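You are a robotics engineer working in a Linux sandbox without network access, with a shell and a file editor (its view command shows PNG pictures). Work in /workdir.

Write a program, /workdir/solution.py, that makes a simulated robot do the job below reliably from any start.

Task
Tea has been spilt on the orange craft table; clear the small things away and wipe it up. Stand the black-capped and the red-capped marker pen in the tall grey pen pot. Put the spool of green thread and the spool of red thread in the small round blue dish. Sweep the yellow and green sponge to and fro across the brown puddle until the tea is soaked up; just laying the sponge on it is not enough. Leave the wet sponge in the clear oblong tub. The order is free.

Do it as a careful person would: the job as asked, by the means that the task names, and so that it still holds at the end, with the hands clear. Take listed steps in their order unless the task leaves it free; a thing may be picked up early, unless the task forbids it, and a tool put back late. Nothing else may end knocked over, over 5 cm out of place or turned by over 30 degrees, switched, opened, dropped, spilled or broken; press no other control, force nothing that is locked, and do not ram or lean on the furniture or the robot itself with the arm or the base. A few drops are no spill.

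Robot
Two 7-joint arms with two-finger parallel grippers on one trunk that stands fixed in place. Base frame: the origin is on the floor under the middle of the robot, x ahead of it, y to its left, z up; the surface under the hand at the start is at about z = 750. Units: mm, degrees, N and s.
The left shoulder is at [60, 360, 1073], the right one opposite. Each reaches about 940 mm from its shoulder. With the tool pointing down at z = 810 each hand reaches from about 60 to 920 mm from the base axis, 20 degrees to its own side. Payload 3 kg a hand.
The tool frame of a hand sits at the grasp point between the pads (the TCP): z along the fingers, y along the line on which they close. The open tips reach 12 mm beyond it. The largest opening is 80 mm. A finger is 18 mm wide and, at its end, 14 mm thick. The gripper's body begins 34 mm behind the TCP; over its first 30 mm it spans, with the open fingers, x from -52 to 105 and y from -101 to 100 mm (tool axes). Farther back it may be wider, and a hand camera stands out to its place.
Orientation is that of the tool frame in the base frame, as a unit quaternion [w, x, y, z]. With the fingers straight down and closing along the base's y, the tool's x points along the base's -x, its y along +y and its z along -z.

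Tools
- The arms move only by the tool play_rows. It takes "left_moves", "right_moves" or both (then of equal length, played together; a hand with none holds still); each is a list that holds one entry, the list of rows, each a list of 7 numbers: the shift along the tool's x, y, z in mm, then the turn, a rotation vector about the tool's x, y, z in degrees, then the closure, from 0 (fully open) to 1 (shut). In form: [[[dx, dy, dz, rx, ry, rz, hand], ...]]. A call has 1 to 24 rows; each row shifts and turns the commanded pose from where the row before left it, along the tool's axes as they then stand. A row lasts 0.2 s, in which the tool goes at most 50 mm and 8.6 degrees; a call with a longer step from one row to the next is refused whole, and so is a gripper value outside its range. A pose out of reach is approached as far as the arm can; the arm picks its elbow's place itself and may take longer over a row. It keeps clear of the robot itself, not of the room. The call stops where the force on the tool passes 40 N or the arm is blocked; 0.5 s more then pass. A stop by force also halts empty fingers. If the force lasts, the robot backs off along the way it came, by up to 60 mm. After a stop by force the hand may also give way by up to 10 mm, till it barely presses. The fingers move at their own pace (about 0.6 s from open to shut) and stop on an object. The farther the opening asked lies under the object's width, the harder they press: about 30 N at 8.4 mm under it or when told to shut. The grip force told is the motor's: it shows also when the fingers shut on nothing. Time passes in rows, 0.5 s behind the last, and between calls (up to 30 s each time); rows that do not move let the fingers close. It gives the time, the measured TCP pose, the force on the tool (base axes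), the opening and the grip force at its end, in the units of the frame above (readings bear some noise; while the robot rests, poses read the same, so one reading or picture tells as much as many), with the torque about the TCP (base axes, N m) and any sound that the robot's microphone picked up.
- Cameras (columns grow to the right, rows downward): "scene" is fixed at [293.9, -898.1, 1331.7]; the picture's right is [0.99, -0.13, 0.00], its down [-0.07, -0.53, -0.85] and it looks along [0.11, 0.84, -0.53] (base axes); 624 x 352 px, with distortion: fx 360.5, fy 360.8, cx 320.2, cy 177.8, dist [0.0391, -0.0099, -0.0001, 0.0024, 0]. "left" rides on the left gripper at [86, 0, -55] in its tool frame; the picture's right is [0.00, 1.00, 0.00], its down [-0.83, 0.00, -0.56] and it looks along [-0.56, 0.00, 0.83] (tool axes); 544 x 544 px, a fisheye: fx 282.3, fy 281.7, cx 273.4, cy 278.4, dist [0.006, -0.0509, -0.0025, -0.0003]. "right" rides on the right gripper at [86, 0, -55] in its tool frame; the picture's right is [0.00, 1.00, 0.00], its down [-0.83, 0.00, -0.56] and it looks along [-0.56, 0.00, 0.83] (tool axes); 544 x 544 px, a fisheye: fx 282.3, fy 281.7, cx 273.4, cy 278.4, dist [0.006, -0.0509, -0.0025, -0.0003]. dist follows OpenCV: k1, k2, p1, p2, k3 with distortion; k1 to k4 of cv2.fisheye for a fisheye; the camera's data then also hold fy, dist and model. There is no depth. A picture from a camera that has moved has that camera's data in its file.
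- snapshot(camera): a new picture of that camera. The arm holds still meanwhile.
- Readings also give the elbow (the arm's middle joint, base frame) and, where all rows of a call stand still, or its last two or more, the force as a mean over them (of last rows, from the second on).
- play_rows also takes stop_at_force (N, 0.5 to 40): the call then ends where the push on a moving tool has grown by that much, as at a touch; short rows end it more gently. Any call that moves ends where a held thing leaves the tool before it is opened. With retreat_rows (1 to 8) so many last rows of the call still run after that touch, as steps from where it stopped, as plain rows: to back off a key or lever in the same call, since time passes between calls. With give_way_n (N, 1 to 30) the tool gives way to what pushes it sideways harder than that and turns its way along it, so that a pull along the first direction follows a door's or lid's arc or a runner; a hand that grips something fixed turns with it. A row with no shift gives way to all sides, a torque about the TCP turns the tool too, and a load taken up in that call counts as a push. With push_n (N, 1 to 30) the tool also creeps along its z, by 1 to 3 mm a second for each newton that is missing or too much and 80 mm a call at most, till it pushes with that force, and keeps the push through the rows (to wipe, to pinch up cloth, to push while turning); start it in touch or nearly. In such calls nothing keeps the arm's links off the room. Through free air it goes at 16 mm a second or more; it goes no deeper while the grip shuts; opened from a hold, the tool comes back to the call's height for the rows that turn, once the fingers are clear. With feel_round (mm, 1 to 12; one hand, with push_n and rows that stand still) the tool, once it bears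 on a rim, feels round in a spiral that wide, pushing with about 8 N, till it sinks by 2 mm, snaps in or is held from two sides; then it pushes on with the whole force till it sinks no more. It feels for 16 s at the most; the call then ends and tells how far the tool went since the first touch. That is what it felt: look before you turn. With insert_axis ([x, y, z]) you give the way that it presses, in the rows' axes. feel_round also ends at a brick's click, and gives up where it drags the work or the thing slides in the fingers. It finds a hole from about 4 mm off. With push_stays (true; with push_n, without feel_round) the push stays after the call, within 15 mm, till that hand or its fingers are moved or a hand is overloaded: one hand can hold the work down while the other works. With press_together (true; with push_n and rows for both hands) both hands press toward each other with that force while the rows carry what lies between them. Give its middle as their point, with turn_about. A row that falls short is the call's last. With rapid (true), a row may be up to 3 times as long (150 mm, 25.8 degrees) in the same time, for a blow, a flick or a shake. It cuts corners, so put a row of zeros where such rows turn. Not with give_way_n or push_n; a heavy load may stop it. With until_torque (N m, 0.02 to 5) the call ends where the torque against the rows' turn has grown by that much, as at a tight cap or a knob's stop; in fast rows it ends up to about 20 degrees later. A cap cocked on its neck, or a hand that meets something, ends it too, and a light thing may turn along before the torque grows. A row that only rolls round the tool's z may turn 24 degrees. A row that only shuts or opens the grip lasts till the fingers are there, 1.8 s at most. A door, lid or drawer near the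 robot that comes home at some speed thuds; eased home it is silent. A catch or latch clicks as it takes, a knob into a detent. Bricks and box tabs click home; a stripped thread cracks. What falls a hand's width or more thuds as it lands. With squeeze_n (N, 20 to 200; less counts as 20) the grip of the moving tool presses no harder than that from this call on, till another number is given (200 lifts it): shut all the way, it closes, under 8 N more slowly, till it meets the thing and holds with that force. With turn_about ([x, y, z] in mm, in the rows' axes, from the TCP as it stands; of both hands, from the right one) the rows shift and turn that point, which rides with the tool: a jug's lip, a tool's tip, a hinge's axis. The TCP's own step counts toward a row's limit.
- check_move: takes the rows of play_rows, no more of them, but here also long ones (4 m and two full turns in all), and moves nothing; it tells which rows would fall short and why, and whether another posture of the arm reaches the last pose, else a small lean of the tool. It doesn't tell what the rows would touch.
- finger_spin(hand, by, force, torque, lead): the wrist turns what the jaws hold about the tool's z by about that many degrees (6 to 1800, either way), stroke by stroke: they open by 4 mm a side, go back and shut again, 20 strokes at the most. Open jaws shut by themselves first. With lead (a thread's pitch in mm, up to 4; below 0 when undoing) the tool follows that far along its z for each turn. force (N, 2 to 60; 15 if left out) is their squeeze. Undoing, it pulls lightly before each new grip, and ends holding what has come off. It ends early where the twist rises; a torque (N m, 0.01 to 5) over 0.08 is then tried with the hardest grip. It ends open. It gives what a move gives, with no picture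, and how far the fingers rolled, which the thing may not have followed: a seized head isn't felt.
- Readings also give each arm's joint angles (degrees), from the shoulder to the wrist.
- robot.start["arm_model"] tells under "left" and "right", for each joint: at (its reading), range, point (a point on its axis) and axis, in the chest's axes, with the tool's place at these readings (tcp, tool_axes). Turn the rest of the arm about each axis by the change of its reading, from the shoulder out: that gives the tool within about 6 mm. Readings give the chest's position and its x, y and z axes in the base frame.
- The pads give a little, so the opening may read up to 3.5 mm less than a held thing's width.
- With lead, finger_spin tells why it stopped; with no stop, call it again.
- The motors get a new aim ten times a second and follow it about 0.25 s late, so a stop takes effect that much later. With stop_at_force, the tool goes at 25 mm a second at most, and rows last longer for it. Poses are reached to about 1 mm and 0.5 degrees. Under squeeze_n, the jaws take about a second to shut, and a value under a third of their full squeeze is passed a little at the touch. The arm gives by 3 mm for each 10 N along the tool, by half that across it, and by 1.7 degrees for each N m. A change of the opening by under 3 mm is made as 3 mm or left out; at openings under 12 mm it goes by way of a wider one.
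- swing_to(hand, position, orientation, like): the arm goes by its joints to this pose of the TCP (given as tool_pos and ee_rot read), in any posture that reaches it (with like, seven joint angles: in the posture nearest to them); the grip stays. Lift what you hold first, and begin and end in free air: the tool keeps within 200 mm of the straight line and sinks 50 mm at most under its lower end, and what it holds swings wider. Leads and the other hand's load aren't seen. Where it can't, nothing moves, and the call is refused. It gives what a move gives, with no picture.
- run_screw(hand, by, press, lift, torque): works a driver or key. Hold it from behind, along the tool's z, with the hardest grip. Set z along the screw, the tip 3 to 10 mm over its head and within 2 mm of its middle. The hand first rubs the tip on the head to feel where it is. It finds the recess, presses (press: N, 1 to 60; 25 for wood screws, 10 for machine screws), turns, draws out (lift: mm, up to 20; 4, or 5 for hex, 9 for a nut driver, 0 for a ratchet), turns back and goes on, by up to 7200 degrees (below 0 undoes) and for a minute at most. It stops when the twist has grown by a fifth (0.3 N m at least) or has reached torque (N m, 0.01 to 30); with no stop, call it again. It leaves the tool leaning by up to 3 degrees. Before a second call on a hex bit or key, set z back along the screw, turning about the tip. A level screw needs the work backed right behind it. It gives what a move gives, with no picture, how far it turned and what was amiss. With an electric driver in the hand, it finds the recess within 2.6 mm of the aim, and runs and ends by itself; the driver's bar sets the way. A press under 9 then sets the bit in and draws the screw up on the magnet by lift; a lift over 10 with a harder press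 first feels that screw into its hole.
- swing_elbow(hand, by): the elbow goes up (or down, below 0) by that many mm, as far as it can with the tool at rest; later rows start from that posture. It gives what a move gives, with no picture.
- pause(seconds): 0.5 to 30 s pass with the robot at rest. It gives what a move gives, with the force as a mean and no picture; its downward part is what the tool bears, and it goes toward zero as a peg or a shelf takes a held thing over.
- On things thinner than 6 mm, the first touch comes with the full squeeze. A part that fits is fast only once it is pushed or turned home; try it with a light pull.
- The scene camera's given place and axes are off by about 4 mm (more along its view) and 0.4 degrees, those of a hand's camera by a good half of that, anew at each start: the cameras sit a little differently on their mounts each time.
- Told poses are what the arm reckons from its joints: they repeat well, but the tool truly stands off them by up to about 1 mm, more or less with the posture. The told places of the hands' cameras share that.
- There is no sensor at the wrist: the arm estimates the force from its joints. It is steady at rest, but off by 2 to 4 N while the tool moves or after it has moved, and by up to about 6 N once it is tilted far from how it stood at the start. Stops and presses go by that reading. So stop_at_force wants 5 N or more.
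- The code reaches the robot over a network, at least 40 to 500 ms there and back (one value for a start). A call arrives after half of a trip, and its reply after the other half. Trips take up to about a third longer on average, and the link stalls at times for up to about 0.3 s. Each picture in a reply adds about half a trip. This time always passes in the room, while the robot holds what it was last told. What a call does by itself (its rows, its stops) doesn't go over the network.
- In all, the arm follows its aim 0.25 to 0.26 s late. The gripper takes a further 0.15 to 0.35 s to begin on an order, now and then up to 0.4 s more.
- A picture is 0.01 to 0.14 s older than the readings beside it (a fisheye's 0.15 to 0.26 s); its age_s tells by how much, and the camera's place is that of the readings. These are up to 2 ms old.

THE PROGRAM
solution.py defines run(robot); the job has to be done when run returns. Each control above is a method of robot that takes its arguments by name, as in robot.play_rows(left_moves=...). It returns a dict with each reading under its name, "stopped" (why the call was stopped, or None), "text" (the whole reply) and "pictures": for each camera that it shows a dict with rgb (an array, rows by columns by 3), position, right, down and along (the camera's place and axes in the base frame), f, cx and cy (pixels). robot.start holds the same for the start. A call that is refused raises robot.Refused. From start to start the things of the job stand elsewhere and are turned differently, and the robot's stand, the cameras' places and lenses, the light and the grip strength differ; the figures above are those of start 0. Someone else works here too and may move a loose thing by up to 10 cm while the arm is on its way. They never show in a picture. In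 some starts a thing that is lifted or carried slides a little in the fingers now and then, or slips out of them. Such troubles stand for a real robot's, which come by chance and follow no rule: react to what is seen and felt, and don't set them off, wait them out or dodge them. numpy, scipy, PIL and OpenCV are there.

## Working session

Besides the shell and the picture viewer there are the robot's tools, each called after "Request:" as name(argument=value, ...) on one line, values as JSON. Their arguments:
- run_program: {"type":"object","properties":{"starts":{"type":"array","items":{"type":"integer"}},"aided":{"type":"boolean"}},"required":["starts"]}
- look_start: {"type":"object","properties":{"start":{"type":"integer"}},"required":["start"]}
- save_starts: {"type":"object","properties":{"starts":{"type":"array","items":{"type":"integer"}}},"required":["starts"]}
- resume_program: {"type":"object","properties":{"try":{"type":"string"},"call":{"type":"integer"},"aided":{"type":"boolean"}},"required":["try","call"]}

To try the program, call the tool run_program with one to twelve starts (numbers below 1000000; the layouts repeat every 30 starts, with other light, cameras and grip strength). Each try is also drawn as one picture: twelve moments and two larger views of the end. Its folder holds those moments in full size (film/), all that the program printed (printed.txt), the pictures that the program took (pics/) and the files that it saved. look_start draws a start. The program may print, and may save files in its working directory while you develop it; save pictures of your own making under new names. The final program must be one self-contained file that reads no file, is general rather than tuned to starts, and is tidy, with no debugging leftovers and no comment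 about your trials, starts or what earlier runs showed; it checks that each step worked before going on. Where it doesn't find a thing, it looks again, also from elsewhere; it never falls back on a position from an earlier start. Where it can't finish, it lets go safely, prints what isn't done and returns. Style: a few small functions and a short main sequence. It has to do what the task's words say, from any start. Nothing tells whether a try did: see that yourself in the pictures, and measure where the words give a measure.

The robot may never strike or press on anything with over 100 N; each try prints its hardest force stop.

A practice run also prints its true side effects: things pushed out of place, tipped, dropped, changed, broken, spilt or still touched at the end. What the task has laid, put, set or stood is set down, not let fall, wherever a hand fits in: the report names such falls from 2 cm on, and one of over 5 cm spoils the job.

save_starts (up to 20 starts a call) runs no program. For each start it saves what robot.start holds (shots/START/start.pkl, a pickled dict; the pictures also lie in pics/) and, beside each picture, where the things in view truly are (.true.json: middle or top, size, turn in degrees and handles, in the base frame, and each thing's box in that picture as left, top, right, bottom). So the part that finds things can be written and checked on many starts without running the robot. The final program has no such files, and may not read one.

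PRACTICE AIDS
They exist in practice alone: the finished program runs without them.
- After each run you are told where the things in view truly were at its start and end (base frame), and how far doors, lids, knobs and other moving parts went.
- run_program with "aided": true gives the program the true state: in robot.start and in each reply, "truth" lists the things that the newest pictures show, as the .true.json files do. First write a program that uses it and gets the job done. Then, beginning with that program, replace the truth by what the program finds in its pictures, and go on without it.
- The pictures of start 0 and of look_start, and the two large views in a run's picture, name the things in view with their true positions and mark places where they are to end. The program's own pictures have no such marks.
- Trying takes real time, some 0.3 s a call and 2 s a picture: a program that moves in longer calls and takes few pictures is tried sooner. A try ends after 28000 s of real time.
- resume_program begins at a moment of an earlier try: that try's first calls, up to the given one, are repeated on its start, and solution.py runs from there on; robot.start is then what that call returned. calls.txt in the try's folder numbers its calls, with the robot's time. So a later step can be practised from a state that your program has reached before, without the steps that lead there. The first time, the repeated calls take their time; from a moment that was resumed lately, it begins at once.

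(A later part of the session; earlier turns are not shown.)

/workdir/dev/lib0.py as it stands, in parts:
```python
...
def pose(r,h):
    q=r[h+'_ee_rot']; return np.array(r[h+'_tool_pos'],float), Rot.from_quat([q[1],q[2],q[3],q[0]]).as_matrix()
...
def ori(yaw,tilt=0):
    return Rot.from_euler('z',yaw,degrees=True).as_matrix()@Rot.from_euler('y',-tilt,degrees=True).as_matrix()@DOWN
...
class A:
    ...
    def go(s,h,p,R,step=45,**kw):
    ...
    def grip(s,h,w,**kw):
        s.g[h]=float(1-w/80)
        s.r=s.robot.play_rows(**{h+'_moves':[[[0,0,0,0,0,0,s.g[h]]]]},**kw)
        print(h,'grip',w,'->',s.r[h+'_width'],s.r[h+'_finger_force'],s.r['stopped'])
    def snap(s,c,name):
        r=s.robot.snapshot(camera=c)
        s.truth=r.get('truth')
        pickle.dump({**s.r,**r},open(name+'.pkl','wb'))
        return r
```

Request:
run_program(starts=[0], aided=true)

```text
start 0: the program ran to its end; ended at 43 s after 24 calls; force stops 0; side effects: none; picture: runs/004_start0/film.png
truly, at the start (base frame, mm): marker pen middle [565.0, 419.0, 759.0], turned 120.0 degrees; pen pot middle [450.0, 520.0, 799.0], turned -155.0 degrees; marker pen middle [735.0, 345.0, 759.0], turned -113.0 degrees; thread spool middle [648.0, -322.0, 771.0], turned 12.0 degrees; dish for yarn ends middle [541.0, -235.0, 773.0], turned -80.0 degrees; thread spool middle [531.0, -419.0, 771.0], turned -148.0 degrees; sponge middle [478.0, -102.0, 766.0]; plastic tub middle [411.0, -430.0, 780.0], turned 69.0 degrees
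truly, at the end (base frame, mm): marker pen middle [565.0, 419.0, 759.0], turned 120.0 degrees; pen pot middle [450.0, 520.0, 799.0], turned -155.0 degrees; marker pen middle [735.0, 345.0, 759.0], turned -113.0 degrees; thread spool middle [648.0, -322.0, 771.0], turned 12.0 degrees; dish for yarn ends middle [541.0, -235.0, 773.0], turned -80.0 degrees; thread spool middle [531.0, -419.0, 771.0], turned -148.0 degrees; sponge middle [478.0, -102.0, 766.0]; plastic tub middle [411.0, -430.0, 780.0], turned 69.0 degrees; red yarn middle [695.0, 511.0, 753.0]
right -> [ 560 -250 1000] err [-0.3  0.1  0.3] 0.2 F [-0.6, 2.1, -0.7] w 79.9 0.0 t 1.4 []
right -> [ 541 -235  900] err [ 0.4 -0.6 -0.8] 0.0 F [-0.3, 1.6, 0.3] w 79.9 0.1 t 2.9 []
right -> [ 440 -430  920] err [0.  0.  1.4] 0.0 F [-0.6, 3.3, -2.2] w 79.9 0.1 t 6.1 []
right -> [ 531 -419  860] err [-0.2 -0.5 -0.3] 0.0 F [-1.0, 2.2, -2.5] w 79.9 0.0 t 8.9 []
right -> [ 648 -322  880] err [-0.5 -0.5 -0.9] 0.0 F [0.0, 3.2, -1.6] w 79.9 0.1 t 12.1 []
right -> [ 478 -102  880] err [0.8 0.8 0.7] 0.0 F [-0.1, 0.2, -3.0] w 79.9 0.2 t 15.7 []
right -> [ 500 -100 1100] err [ 0.2  1.  -0.5] 0.0 F [-1.4, 3.0, -1.3] w 79.9 0.1 t 18.9 []
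left -> [ 470  520 1000] err [ 1.2 -0.4  0. ] 0.2 F [-1.6, -0.4, -0.7] w 79.9 0.2 t 22.0 []
left -> [565 419 900] err [-0.5  1.5  0.5] 0.3 F [-1.4, 1.6, 1.3] w 79.9 0.1 t 25.1 []
left -> [ 500  200 1000] err [ 0.7 -1.6 -1. ] 0.2 F [-1.6, 1.3, 0.8] w 79.9 0.1 t 29.9 []
left -> [ 500  240 1020] err [-1.   0.7  0. ] 0.5 F [-2.0, -3.4, -0.9] w 79.9 0.1 t 35.4 []
right -> [ 500 -100 1100] err [ 0.   1.1 -0.4] 0.3 F [0.6, 1.1, -2.6] w 79.9 0.0 t 39.3 []
right grip 30 -> 29.5 0.2 None
```

```bash
cd /workdir; cat > dev/mont.py <<'E'
import sys
from PIL import Image, ImageDraw
def mont(files,out,cols=4,scale=1.0,crop=None):
    ims=[Image.open(f).convert('RGB') for f in files]
    if crop: ims=[i.crop(crop) for i in ims]
    ims=[i.resize((int(i.width*scale),int(i.height*scale)),Image.LANCZOS) for i in ims]
    w=max(i.width for i in ims);h=max(i.height for i in ims)
    W=Image.new('RGB',(w*cols,h*((len(ims)+cols-1)//cols)))
    for k,i in enumerate(ims):
        ImageDraw.Draw(i).text((3,3),files[k].split('/')[-1],fill=(255,255,0))
        W.paste(i,(w*(k%cols),h*(k//cols)))
    W.save(out)
if __name__=='__main__':
    mont(sys.argv[4:],sys.argv[1],int(sys.argv[2]),float(sys.argv[3]))
E
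python3 dev/mont.py view/m.png 4 1 $(ls runs/004_start0/pics/0[0-9][0-9]_*.png | tail -12)
```

```text
(no output)
```

View /workdir/view/m.png

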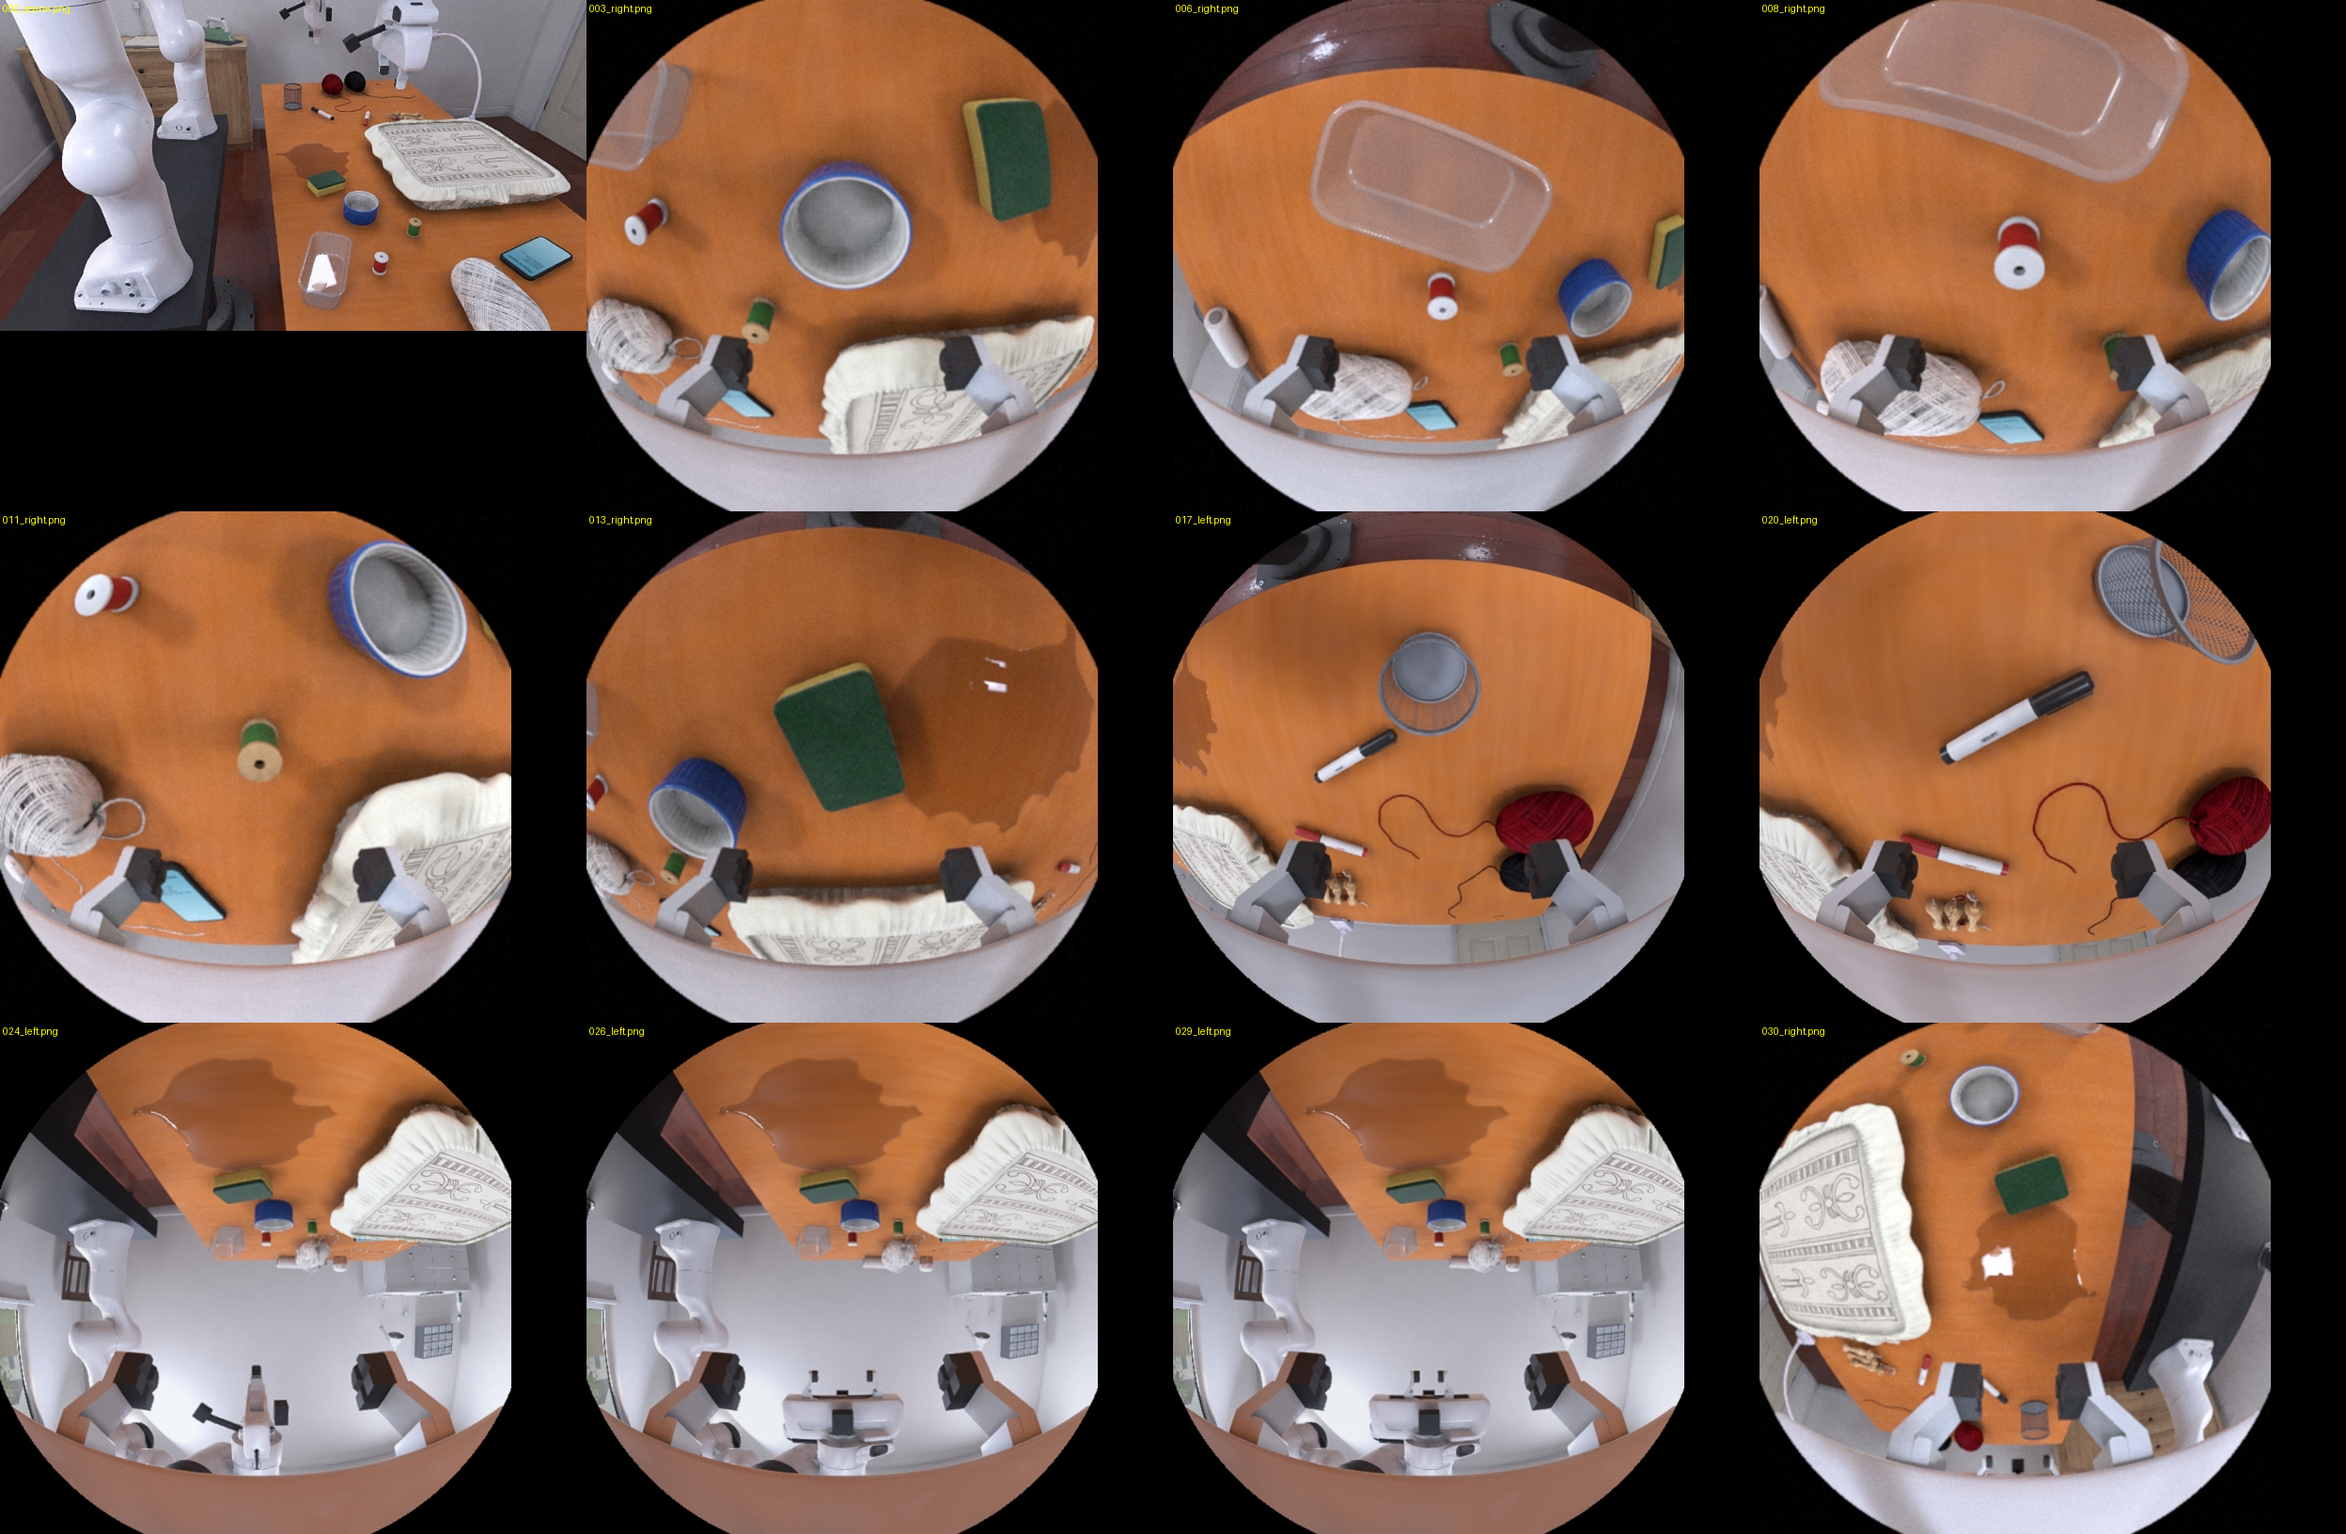

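```bash
cd /workdir; cat > dev/cam0.py <<'E'
import numpy as np, cv2, pickle
def project(pic,P):
    d=np.asarray(P,float)-pic['position']
    x,y,z=d@pic['right'],d@pic['down'],d@pic['along']
    k=pic['dist']
    if pic['model']=='fisheye':
        r=np.hypot(x,y)+1e-9; t=np.arctan2(r,z); t2=t*t
        s=t*(1+t2*(k[0]+t2*(k[1]+t2*(k[2]+t2*k[3]))))/r
        u,v=x*s,y*s; ok=t<1.3
    else:
        zz=np.maximum(z,1e-6); a,b=x/zz,y/zz; r2=a*a+b*b
        s=1+r2*(k[0]+r2*(k[1]+r2*k[4]))
        u=a*s+2*k[2]*a*b+k[3]*(r2+2*a*a); v=b*s+k[2]*(r2+2*b*b)+2*k[3]*a*b; ok=(z>0)&(r2<2)
    return np.where(ok,u*pic['f']+pic['cx'],-10),np.where(ok,v*pic['fy']+pic['cy'],-10)
def ortho(pic,c,half,z,res=1.):
    g=np.arange(-half,half+1e-6,res)
    X,Y=np.meshgrid(c[0]-g,c[1]-g,indexing='ij')
    u,v=project(pic,np.stack([X,Y,np.full_like(X,z)],-1))
    return cv2.remap(pic['rgb'],u.astype('f4'),v.astype('f4'),cv2.INTER_CUBIC)
def grid(im,half,res,step=10):
    im=im.copy()
    n=im.shape[0]
    for g in np.arange(-half//step*step,half+1,step):
        i=int(round((g+half)/res))
        if 0<=i<n:
            L=12 if g%50==0 else 5
            im[i,:L]=255; im[:L,i]=255; im[i,n//2-2:n//2+3]=(0,255,255); im[n//2-2:n//2+3,i]=(0,255,255)
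    return im
E
cat > dev/t1.py <<'E'
import sys; sys.path.insert(0,'dev')
from cam0 import *
from PIL import Image
L=lambda n,c: pickle.load(open(f'runs/004_start0/{n}.pkl','rb'))['pictures'][c]
ims=[grid(ortho(L('dish','right'),(541,-235),100,796,.4),100,.4),
grid(ortho(L('dish','right'),(541,-235),100,755,.4),100,.4),
grid(ortho(L('tub','right'),(411,-430),100,811,.4),100,.4),
grid(ortho(L('tub','right'),(411,-430),100,752,.4),100,.4),
grid(ortho(L('pot','left'),(450,520),100,848,.4),100,.4),
grid(ortho(L('pen','left'),(565,419),100,759,.4),100,.4),
grid(ortho(L('sponge','right'),(478,-102),100,782,.4),100,.4),
grid(ortho(L('hand4','right'),(480,70),250,750,1),250,1,50)]
Image.fromarray(np.vstack([np.hstack(ims[:4]),np.hstack(ims[4:])])).save('view/m.png')
E
python3 dev/t1.py
```

```text
(no output)
```

View /workdir/view/m.png

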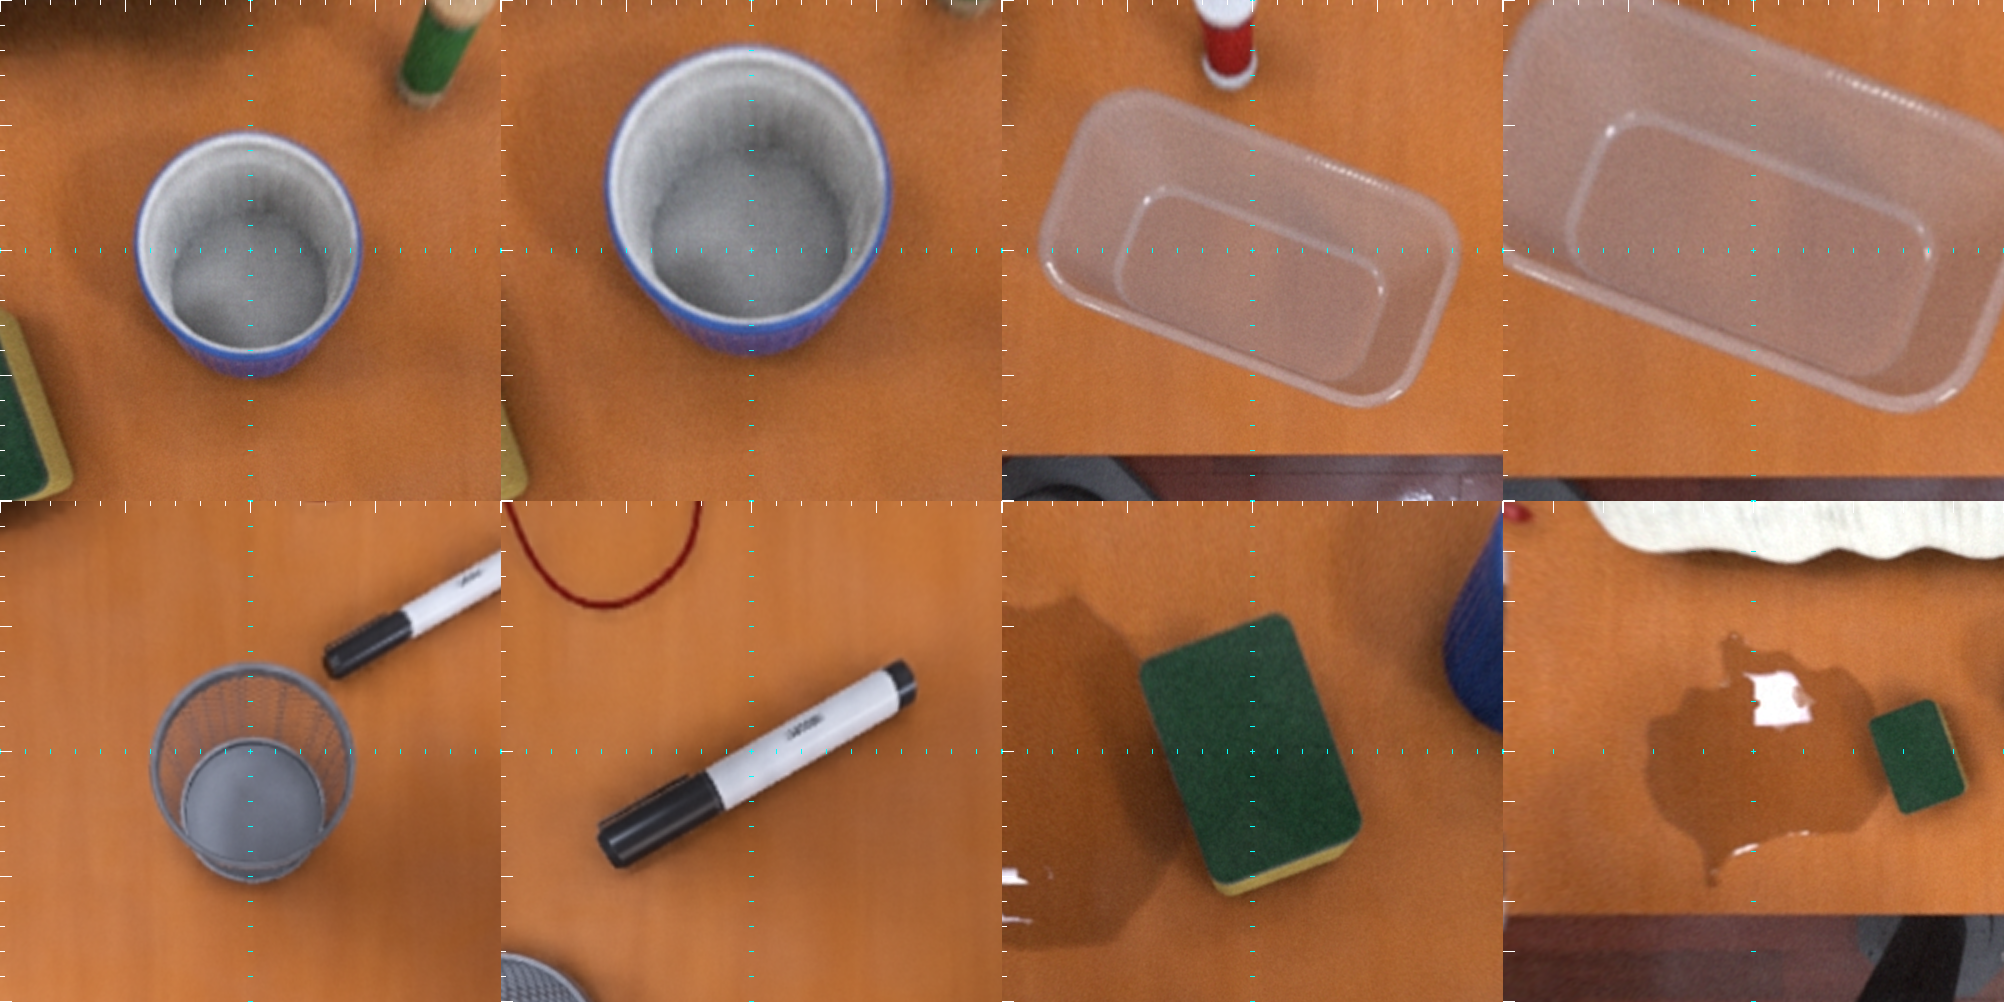

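```bash
cd /workdir; cat > dev/exp2.py <<'E'
def run(robot):
    a=A(robot)
    def sp():
        print([ (t['centre'],t['corners'],t['top_z']) for t in a.truth if t['name']=='sponge'])
    a.go('left',[480,260,1000],ori(-90,0))
    a.go('right',[478,-102,880],ori(19.7))
    a.go('right',[478,-102,772],ori(19.7),step=15)
    a.snap('right','s0'); sp()
    for w in (60,54,48):
        a.grip('right',w)
    a.snap('right','s1'); sp()
    a.go('right',[478,-102,850],ori(19.7),step=15)
    a.snap('right','s2'); sp()
    a.snap('left','p0')
    a.go('right',[420,0,800],ori(0),step=25)
    for z in (776,773,771,769,767):
        a.go('right',[420,0,z],ori(0),step=10)
    a.go('right',[420,0,770],ori(0),step=10)
    a.go('right',[420,170,770],ori(0),step=15)
    a.snap('right','s3'); sp()
    a.go('right',[420,-60,770],ori(0),step=15)
    a.go('right',[420,-60,900],ori(0),step=25)
    a.go('right',[420,-150,900],ori(0),step=25)
    a.snap('left','p1')
    a.go('right',[500,-60,800],ori(0),step=25)
    a.go('right',[500,-60,770],ori(0),step=10)
    a.go('right',[500,170,770],ori(0),step=15)
    a.go('right',[500,170,900],ori(0),step=25)
    a.go('right',[420,-150,900],ori(0),step=25)
    a.snap('left','p2')
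    a.snap('right','s4'); sp()
    a.snap('scene','sc')
E
cat dev/lib0.py dev/exp2.py > solution.py; sed -i "s/ori(-90,0))/ori(-90,0)); a.go('left',[480,230,1100],ori(0,0))/" solution.py
```

```text
(no output)
```

Request:
run_program(starts=[0], aided=true)

```text
start 0: the program ran to its end; ended at 58 s after 33 calls; force stops 0; side effects: sponge is still touched; picture: runs/005_start0/film.png
truly, at the start (base frame, mm): marker pen middle [565.0, 419.0, 759.0], turned 120.0 degrees; pen pot middle [450.0, 520.0, 799.0], turned -155.0 degrees; marker pen middle [735.0, 345.0, 759.0], turned -113.0 degrees; thread spool middle [648.0, -322.0, 771.0], turned 12.0 degrees; dish for yarn ends middle [541.0, -235.0, 773.0], turned -80.0 degrees; thread spool middle [531.0, -419.0, 771.0], turned -148.0 degrees; sponge middle [478.0, -102.0, 766.0]; plastic tub middle [411.0, -430.0, 780.0], turned 69.0 degrees
truly, at the end (base frame, mm): marker pen middle [565.0, 419.0, 759.0], turned 120.0 degrees; pen pot middle [450.0, 520.0, 799.0], turned -155.0 degrees; marker pen middle [735.0, 345.0, 759.0], turned -113.0 degrees; thread spool middle [648.0, -322.0, 771.0], turned 12.0 degrees; dish for yarn ends middle [541.0, -235.0, 773.0], turned -80.0 degrees; thread spool middle [531.0, -419.0, 771.0], turned -148.0 degrees; sponge middle [419.0, -149.0, 893.0]; plastic tub middle [411.0, -430.0, 780.0], turned 69.0 degrees
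 0.3 F [-0.2, 0.9, -1.4] w 79.9 0.1 t 8.8 []
right -> [ 478 -102  772] err [-0.6  0.5  0.1] 0.3 F [-0.1, 2.6, -1.9] w 79.9 0.1 t 11.3 []
[([478.0, -102.0, 766.0], [[426.0, -89.0, 779.0], [446.0, -145.0, 767.0], [530.0, -115.0, 779.0], [510.0, -58.0, 767.0]], 782.0)]
right grip 60 -> 60.7 1.8 None
right grip 54 -> 54.0 4.5 stopped in row 1 (right hand): the held thing left the tool; the commanded pose is now the measured one
right grip 48 -> 49.7 5.3 None
[([478.0, -101.0, 766.0], [[426.0, -88.0, 779.0], [447.0, -145.0, 779.0], [530.0, -115.0, 779.0], [509.0, -58.0, 779.0]], 782.0)]
right -> [ 478 -102  850] err [ 0.2  0.3 -0.2] 0.4 F [-1.1, 1.9, -3.5] w 49.7 4.9 t 19.4 []
[([479.0, -101.0, 843.0], [[427.0, -88.0, 856.0], [448.0, -145.0, 830.0], [530.0, -115.0, 830.0], [510.0, -58.0, 856.0]], 860.0)]
right -> [420   0 800] err [-0.6  0.2  0.2] 0.4 F [0.8, 1.2, -1.5] w 49.7 5.2 t 22.8 []
right -> [420   0 776] err [ 0.3 -0.8 -0.3] 0.3 F [-0.7, 1.7, -1.5] w 49.7 5.0 t 24.3 []
right -> [420   0 773] err [0.4 0.9 0.3] 0.4 F [-0.6, 1.2, -1.5] w 49.7 5.4 t 25.4 []
right -> [420   0 771] err [-0.5 -0.6  0.6] 0.3 F [-1.2, 2.3, -0.3] w 49.7 4.9 t 26.5 []
right -> [420   0 769] err [ 0.  -0.1  0.7] 0.3 F [-1.7, 0.8, 2.6] w 49.7 5.1 t 27.6 []
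right -> [420   0 767] err [ 0.1 -0.2  1.3] 0.3 F [-1.6, 0.5, 4.5] w 49.9 5.4 t 28.7 []
right -> [420   0 770] err [ 0.1 -0.1 -1.3] 0.3 F [-1.6, 0.4, 2.8] w 49.9 5.3 t 29.8 []
right -> [420 170 770] err [ 0.1  0.8 -0.3] 0.1 F [0.8, -2.0, 0.9] w 49.7 5.1 t 33.2 []
[([421.0, 170.0, 766.0], [[376.0, 200.0, 778.0], [377.0, 139.0, 753.0], [465.0, 140.0, 753.0], [465.0, 201.0, 779.0]], 782.0)]
right -> [420 -60 770] err [-0.1  0.6 -0.9] 0.3 F [-1.3, 2.3, 0.1] w 49.7 4.5 t 37.9 []
right -> [420 -60 900] err [-0.3 -0.7 -1.5] 0.4 F [-0.2, 0.7, -1.7] w 49.7 5.1 t 40.1 []
right -> [ 420 -150  900] err [0.3 0.5 1.2] 0.5 F [-2.0, 2.2, -1.1] w 49.7 4.8 t 41.9 []
right -> [500 -60 800] err [0.3 0.8 0. ] 0.3 F [-1.5, 0.1, -1.7] w 49.7 5.1 t 44.8 []
right -> [500 -60 770] err [-0.2 -0.9  0.6] 0.4 F [-1.9, 1.1, 1.4] w 49.9 5.3 t 46.5 []
right -> [500 170 770] err [-1.1 -0.3 -0.4] 0.6 F [-0.3, -0.1, 1.3] w 49.7 5.4 t 50.5 []
right -> [500 170 900] err [ 0.000e+00 -1.000e-01 -1.015e+02] 0.5 F [0.1, 4.0, -3.9] w 49.7 4.7 t 51.9 []
right -> [ 420 -150  900] err [-1.4  0.7 -0.1] 0.3 F [-0.5, 3.3, 0.9] w 49.7 4.7 t 56.3 []
[([419.0, -149.0, 893.0], [[375.0, -119.0, 905.0], [375.0, -179.0, 905.0], [464.0, -179.0, 905.0], [464.0, -119.0, 905.0]], 910.0)]
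```

```bash
cd /workdir; grep -n STOP runs/005_start0/printed.txt; python3 dev/mont.py view/m.png 4 0.85 $(ls runs/005_start0/pics/0[0-9][0-9]_*.png | tail -9 | grep -v scene)
```

```text
(no output)
```

View /workdir/view/m.png

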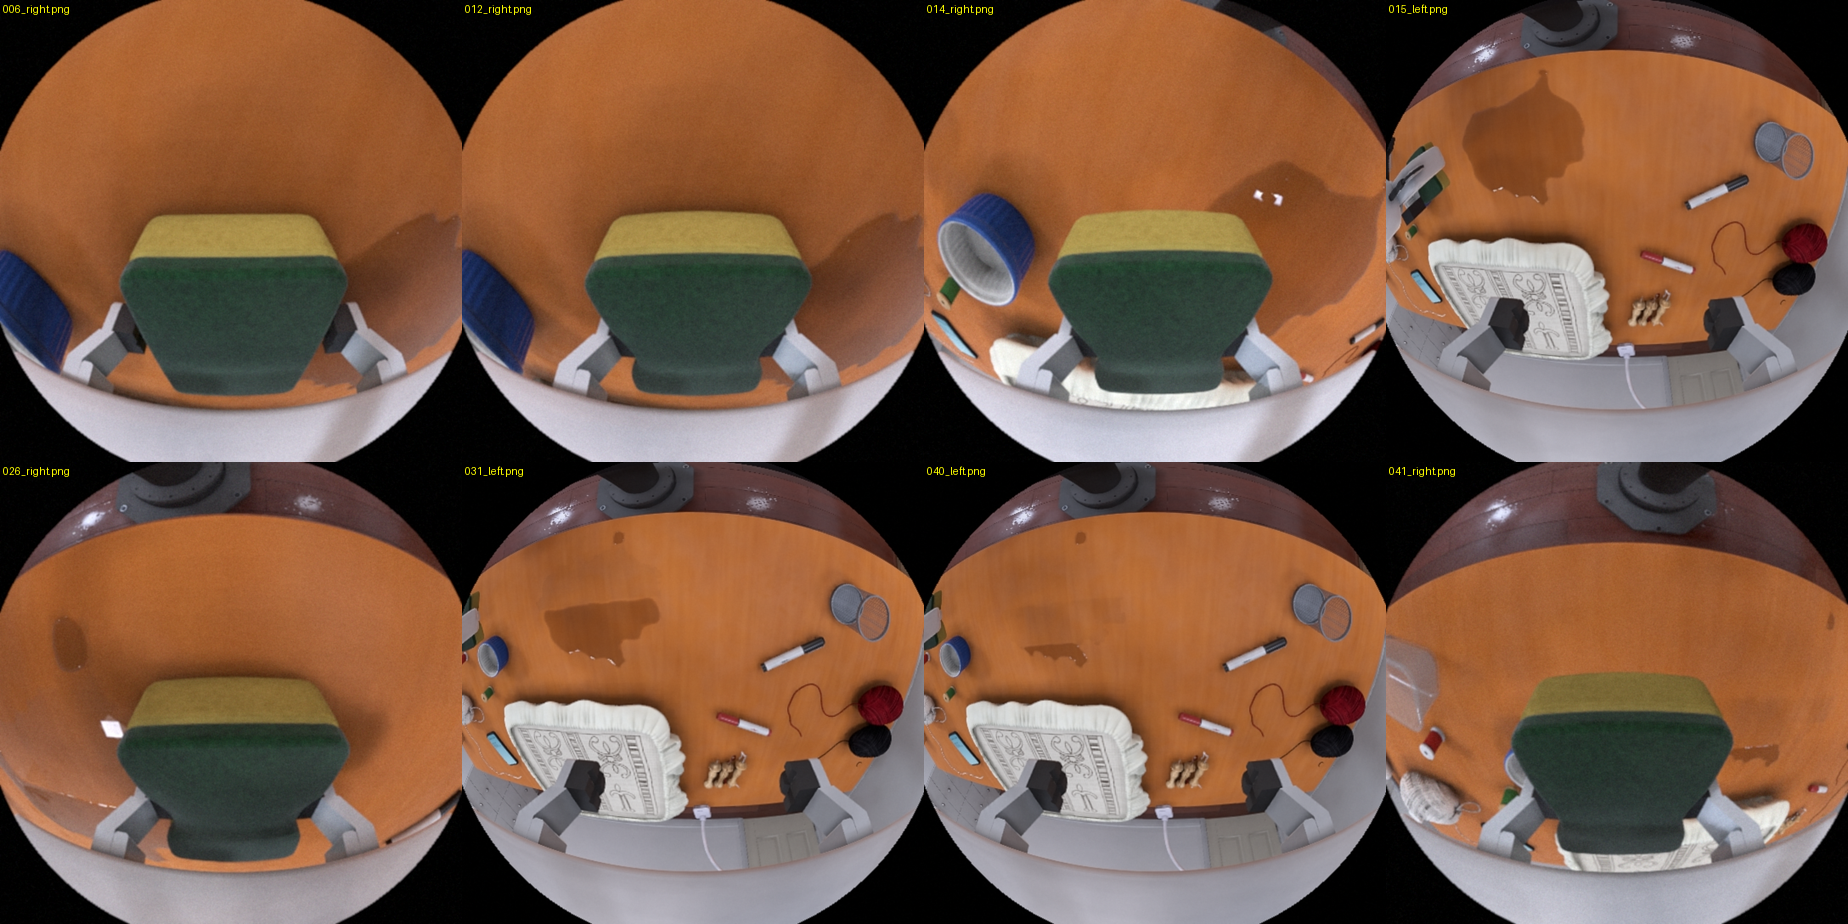

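```bash
cd /workdir; cat > dev/exp3.py <<'E'
def run(robot):
    a=A(robot)
    def sp():
        print([ (t['name'],t['centre'],t.get('yaw'),t.get('tilt')) for t in a.truth if t['name'] in ('sponge','plastic tub','dish for yarn ends')])
    # side view of right gripper
    a.go('right',[500,-120,1000],ori(90))
    a.go('left',[500,100,1020],ori(-90,0))
    r=a.go('left',[500,20,1060],ori(-90,56))
    a.snap('left','g0'); a.go('right',[500,-120,1000],ori(0));a.snap('left','g1')
    a.go('left',[480,330,1100],ori(0,0))
    # probe tub
    a.grip('right',10)
    a.go('right',[411,-430,880],ori(69))
    for z in (820,812,804,796,788,780):
        a.grip('right',10)
        a.go('right',[411,-430,z],ori(69),step=15)
        a.grip('right',70)
        a.grip('right',70)
    a.grip('right',10)
    a.go('right',[411,-430,760],ori(69),step=5,stop_at_force=6)
    a.snap('right','t'); sp()
    a.go('right',[411,-430,880],ori(69))
    a.go('right',[541,-235,880],ori(0))
    for z in (804,796,788,780,774):
        a.grip('right',10)
        a.go('right',[541,-235,z],ori(0),step=15)
        a.grip('right',70)
        a.grip('right',70)
    a.grip('right',10)
    a.go('right',[541,-235,755],ori(0),step=5,stop_at_force=6)
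    a.go('right',[541,-235,880],ori(0))
    a.snap('right','t'); sp()
    a.go('right',[400,-250,800],ori(0))
    a.go('right',[400,-250,750],ori(0),step=5,stop_at_force=6)
    a.go('right',[400,-250,900],ori(0))
E
cat dev/lib0.py dev/exp3.py > solution.py
```

```text
(no output)
```

Request:
run_program(starts=[0], aided=true)

```text
start 0: the program ran to its end; ended at 156 s after 65 calls; force stops 1, the hardest at 40 N; side effects: none; picture: runs/006_start0/film.png
truly, at the start (base frame, mm): marker pen middle [565.0, 419.0, 759.0], turned 120.0 degrees; pen pot middle [450.0, 520.0, 799.0], turned -155.0 degrees; marker pen middle [735.0, 345.0, 759.0], turned -113.0 degrees; thread spool middle [648.0, -322.0, 771.0], turned 12.0 degrees; dish for yarn ends middle [541.0, -235.0, 773.0], turned -80.0 degrees; thread spool middle [531.0, -419.0, 771.0], turned -148.0 degrees; sponge middle [478.0, -102.0, 766.0]; plastic tub middle [411.0, -430.0, 780.0], turned 69.0 degrees
truly, at the end (base frame, mm): marker pen middle [565.0, 419.0, 759.0], turned 120.0 degrees; marker pen middle [735.0, 345.0, 759.0], turned -113.0 degrees; thread spool middle [648.0, -322.0, 771.0], turned 12.0 degrees; dish for yarn ends middle [541.0, -235.0, 773.0], turned -79.0 degrees; thread spool middle [531.0, -419.0, 771.0], turned -148.0 degrees; sponge middle [478.0, -102.0, 766.0]; plastic tub middle [411.0, -430.0, 780.0], turned 69.0 degrees; yarn skein middle [695.0, -555.0, 798.0], turned 90.0 degrees; red yarn middle [695.0, 511.0, 753.0]
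1 None
STOP stopped in row 3 (right hand): the force on the tool changed by as much as was asked; the commanded pose now lies on the row's line, as far along as the tool got
right -> [ 411 -430  760] err [ 0.  -0.1 16.6] 0.4 F [-1.3, 0.8, -1.3] w 9.0 0.1 t 88.9 []
[('dish for yarn ends', [541.0, -235.0, 773.0], -80.0, 0), ('sponge', [478.0, -102.0, 766.0], None, None), ('plastic tub', [411.0, -429.0, 780.0], 69.0, 0)]
right -> [ 411 -430  880] err [ 0.2 -0.3 -0.4] 0.5 F [-0.3, 0.3, -2.0] w 9.0 0.1 t 91.0 []
right -> [ 541 -235  880] err [-0.5  1.3  0.7] 0.2 F [-1.2, 2.4, -1.1] w 9.0 0.0 t 93.6 []
right grip 10 -> 9.0 0.2 None
right -> [ 541 -235  804] err [0.6 0.2 0. ] 0.1 F [-0.3, 0.7, -0.7] w 9.0 0.1 t 96.9 []
right grip 70 -> 51.8 0.1 None
right grip 70 -> 51.8 0.1 None
right grip 10 -> 9.7 0.0 None
right -> [ 541 -235  796] err [-0.5  0.4  0. ] 0.1 F [-1.2, 0.3, -0.7] w 9.7 0.0 t 107.1 []
right grip 70 -> 51.3 0.1 None
right grip 70 -> 51.3 0.0 None
right grip 10 -> 10.3 0.1 None
right -> [ 541 -235  788] err [ 0.1  0.2 -0.3] 0.2 F [-0.7, 0.8, 0.0] w 10.3 0.1 t 117.1 []
right grip 70 -> 45.2 0.0 None
right grip 70 -> 45.4 0.1 None
right grip 10 -> 10.3 0.1 None
right -> [ 541 -235  780] err [ 0.  -0.1 -0.7] 0.4 F [-0.3, 1.7, -0.3] w 10.3 0.0 t 127.1 []
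right grip 70 -> 36.2 0.1 None
right grip 70 -> 36.2 0.1 None
right grip 10 -> 10.1 0.0 None
right -> [ 541 -235  774] err [1.  0.  0.9] 0.3 F [0.6, 1.2, -2.7] w 10.1 0.1 t 137.2 []
right grip 70 -> 29.3 0.0 None
right grip 70 -> 29.3 0.1 None
right grip 10 -> 9.7 0.0 None
STOP stopped in row 3 (right hand): the force on the tool changed by as much as was asked; the commanded pose now lies on the row's line, as far along as the tool got
right -> [ 541 -235  755] err [ 0.6  0.2 15.6] 0.2 F [-0.7, 1.7, -0.2] w 9.5 0.2 t 147.6 []
right -> [ 541 -235  880] err [-0.8 -0.5 -0.4] 0.5 F [0.6, 2.1, -0.6] w 9.7 0.0 t 149.1 []
[('dish for yarn ends', [541.0, -235.0, 773.0], -79.0, 0), ('sponge', [478.0, -102.0, 766.0], None, None), ('plastic tub', [411.0, -429.0, 780.0], 69.0, 0)]
right -> [ 400 -250  800] err [-0.4  0.4  0.7] 0.5 F [0.0, 1.7, -1.7] w 9.7 0.0 t 151.4 []
STOP stopped in row 10 (right hand): the force on the tool passed its limit at 40 N (the readings are from after the stop); the commanded pose is now the measured one
right -> [ 400 -250  750] err [-0.6 -0.6 12.7] 0.3 F [-0.5, 2.5, -0.3] w 9.7 0.1 t 154.3 []
right -> [ 400 -250  900] err [ 0.2  0.2 -0.7] 0.3 F [-0.3, 3.9, -2.7] w 9.7 0.1 t 156.0 []
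```

```bash
cd /workdir; head -36 runs/006_start0/printed.txt | cut -c1-110 | awk 'NR<6 || !seen[$0]++'; cat > dev/t2.py <<'E'
import sys; sys.path.insert(0,'dev')
from cam0 import *
from PIL import Image
from lib0 import pose
ims=[]
for n,ax in (('g0',1),('g1',0)):
    r=pickle.load(open(f'runs/006_start0/{n}.pkl','rb')); pic=r['pictures']['left']
    p,R=pose(r,'right')
    g=np.arange(-130,130.01,.35)
    A,B=np.meshgrid(g,g)
    if n=='g0': P=p+A[...,None]*R[:,1]+(B[...,None]-80)*R[:,2]
    else: P=p+A[...,None]*R[:,0]+(B[...,None]-80)*R[:,2]
    u,v=project(pic,P)
    im=cv2.remap(pic['rgb'],u.astype('f4'),v.astype('f4'),cv2.INTER_CUBIC)
    for t in range(-130,131,10):
        i=int((t+130)/.35)
        for s in range(-130,131,10):
            j=int((s+130)/.35)
            if i<im.shape[0] and j<im.shape[0]: im[max(i-1,0):i+1,max(j-1,0):j+1]=(255,0,0) if (t==80 or s==0) else (0,200,0)
    ims.append(im)
Image.fromarray(np.hstack(ims)).save('view/m.png')
E
python3 dev/t2.py
```

```text
right -> [ 500 -120 1000] err [ 0.  -0.1  0.1] 0.2 F [0.5, 1.4, -1.9] w 79.9 0.1 t 3.4 []
left -> [ 500  100 1020] err [-0.3 -0.4  0.1] 0.4 F [-0.6, -0.9, -0.4] w 79.9 0.0 t 6.6 []
left -> [ 500   20 1060] err [0.3 0.2 0.2] 0.3 F [-2.0, -2.2, -1.1] w 79.9 0.0 t 9.1 []
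right -> [ 500 -120 1000] err [ 0.3 -0.4 -0.2] 0.4 F [-0.2, 0.0, -2.3] w 79.9 0.1 t 13.0 []
left -> [ 480  330 1100] err [ 1.  -0.5 -0.6] 0.3 F [-1.2, 0.7, -1.8] w 79.9 0.0 t 17.8 []
right grip 10 -> 9.9 0.1 None
right -> [ 411 -430  880] err [-0.5 -0.8  1.3] 0.4 F [0.9, 3.0, -0.8] w 9.9 0.1 t 22.7 []
right grip 10 -> 9.9 0.0 None
right -> [ 411 -430  820] err [ 0.9  0.6 -0.1] 0.1 F [-0.4, 1.9, 0.0] w 9.9 0.0 t 25.7 []
right grip 70 -> 50.8 0.1 None
right grip 10 -> 9.4 0.1 None
right -> [ 411 -430  812] err [ 0.1 -0.2  0.4] 0.1 F [0.2, 2.6, 0.2] w 9.4 0.0 t 35.9 []
right grip 70 -> 50.0 0.1 None
right -> [ 411 -430  804] err [ 0.3  0.6 -0.2] 0.1 F [0.7, 2.1, -0.2] w 9.9 0.0 t 45.7 []
right grip 70 -> 44.5 0.0 None
right grip 10 -> 10.4 0.3 None
right -> [ 411 -430  796] err [ 0.2 -0.3 -0.4] 0.1 F [-0.8, 1.6, 0.3] w 10.4 0.1 t 55.7 []
right grip 70 -> 35.3 0.1 None
right grip 10 -> 10.3 0.0 None
right -> [ 411 -430  788] err [-0.1  0.6 -0.3] 0.3 F [-0.4, 1.0, 0.5] w 10.3 0.0 t 65.6 []
right grip 70 -> 26.3 0.2 None
right grip 70 -> 26.3 0.0 None
right grip 10 -> 10.1 0.1 None
right -> [ 411 -430  780] err [ 0.2 -0.6  0.7] 0.4 F [0.4, 0.8, 0.6] w 10.1 0.0 t 76.6 []
right grip 70 -> 25.2 0.1 None
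right grip 70 -> 25.2 0.0 None
right grip 10 -> 9.0 0.1 None
STOP stopped in row 3 (right hand): the force on the tool changed by as much as was asked; the commanded pose 
right -> [ 411 -430  760] err [ 0.  -0.1 16.6] 0.4 F [-1.3, 0.8, -1.3] w 9.0 0.1 t 88.9 []
[('dish for yarn ends', [541.0, -235.0, 773.0], -80.0, 0), ('sponge', [478.0, -102.0, 766.0], None, None), ('p
right -> [ 411 -430  880] err [ 0.2 -0.3 -0.4] 0.5 F [-0.3, 0.3, -2.0] w 9.0 0.1 t 91.0 []
```

View /workdir/view/m.png

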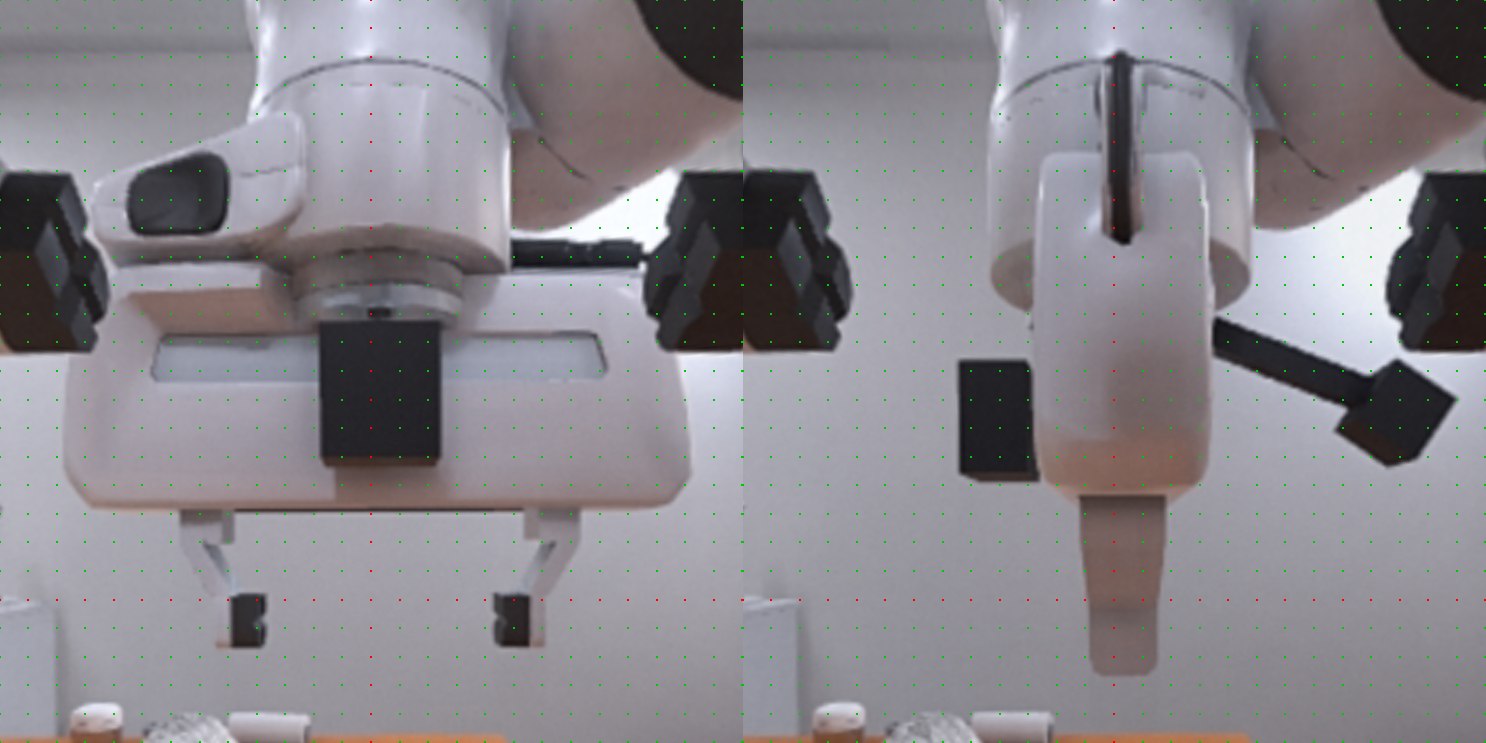

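```bash
cd /workdir; tail -4 runs/005_start0/calls.txt; cat > dev/exp4.py <<'E'
def run(robot):
    a=A(robot)
    a.r=robot.pause(seconds=0.5)
    a.g['right']=0.4
    def sp():
        print([ (t['name'],t['centre'],t.get('corners'),t.get('top_z'),t.get('yaw'),t.get('tilt')) for t in a.truth if t['name'] in ('sponge','plastic tub')])
    a.go('left',[480,330,1100],ori(0,0))
    a.go('right',[420,-100,790],ori(0))
    a.go('right',[420,-100,772],ori(0),step=8)
    a.grip('right',80)
    a.go('right',[420,-100,779],ori(0),step=8)
    a.go('right',[388,-100,779],ori(0),step=15)
    a.snap('right','a'); sp()
    a.grip('right',48);a.grip('right',48)
    a.go('right',[388,-100,900],ori(0),step=15)
    a.snap('right','b'); sp()
    a.snap('left','b2')
    d=np.array([np.cos(np.radians(69)),np.sin(np.radians(69)),0])
    c=np.array([411,-430,0])-15*d
    a.go('right',c+[0,0,920],ori(69,-40),step=25)
    a.snap('right','c'); sp()
    a.snap('scene','c')
    a.go('right',c+[0,0,840],ori(69,-40),step=15)
    a.go('right',c+[0,0,828],ori(69,-40),step=3)
    a.snap('right','d'); sp()
    a.snap('scene','d')
    a.grip('right',76)
    a.snap('scene','e'); sp()
    a.go('right',c+[0,0,920],ori(69,-40),step=15)
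    a.snap('right','f'); sp()
    a.go('right',[450,-200,1000],ori(0))
    a.snap('right','g'); sp()
E
cat dev/lib0.py dev/exp4.py > solution.py
```

```text
30 56.3 s play_rows
31 56.7 s snapshot
32 57.3 s snapshot
33 57.9 s snapshot
```

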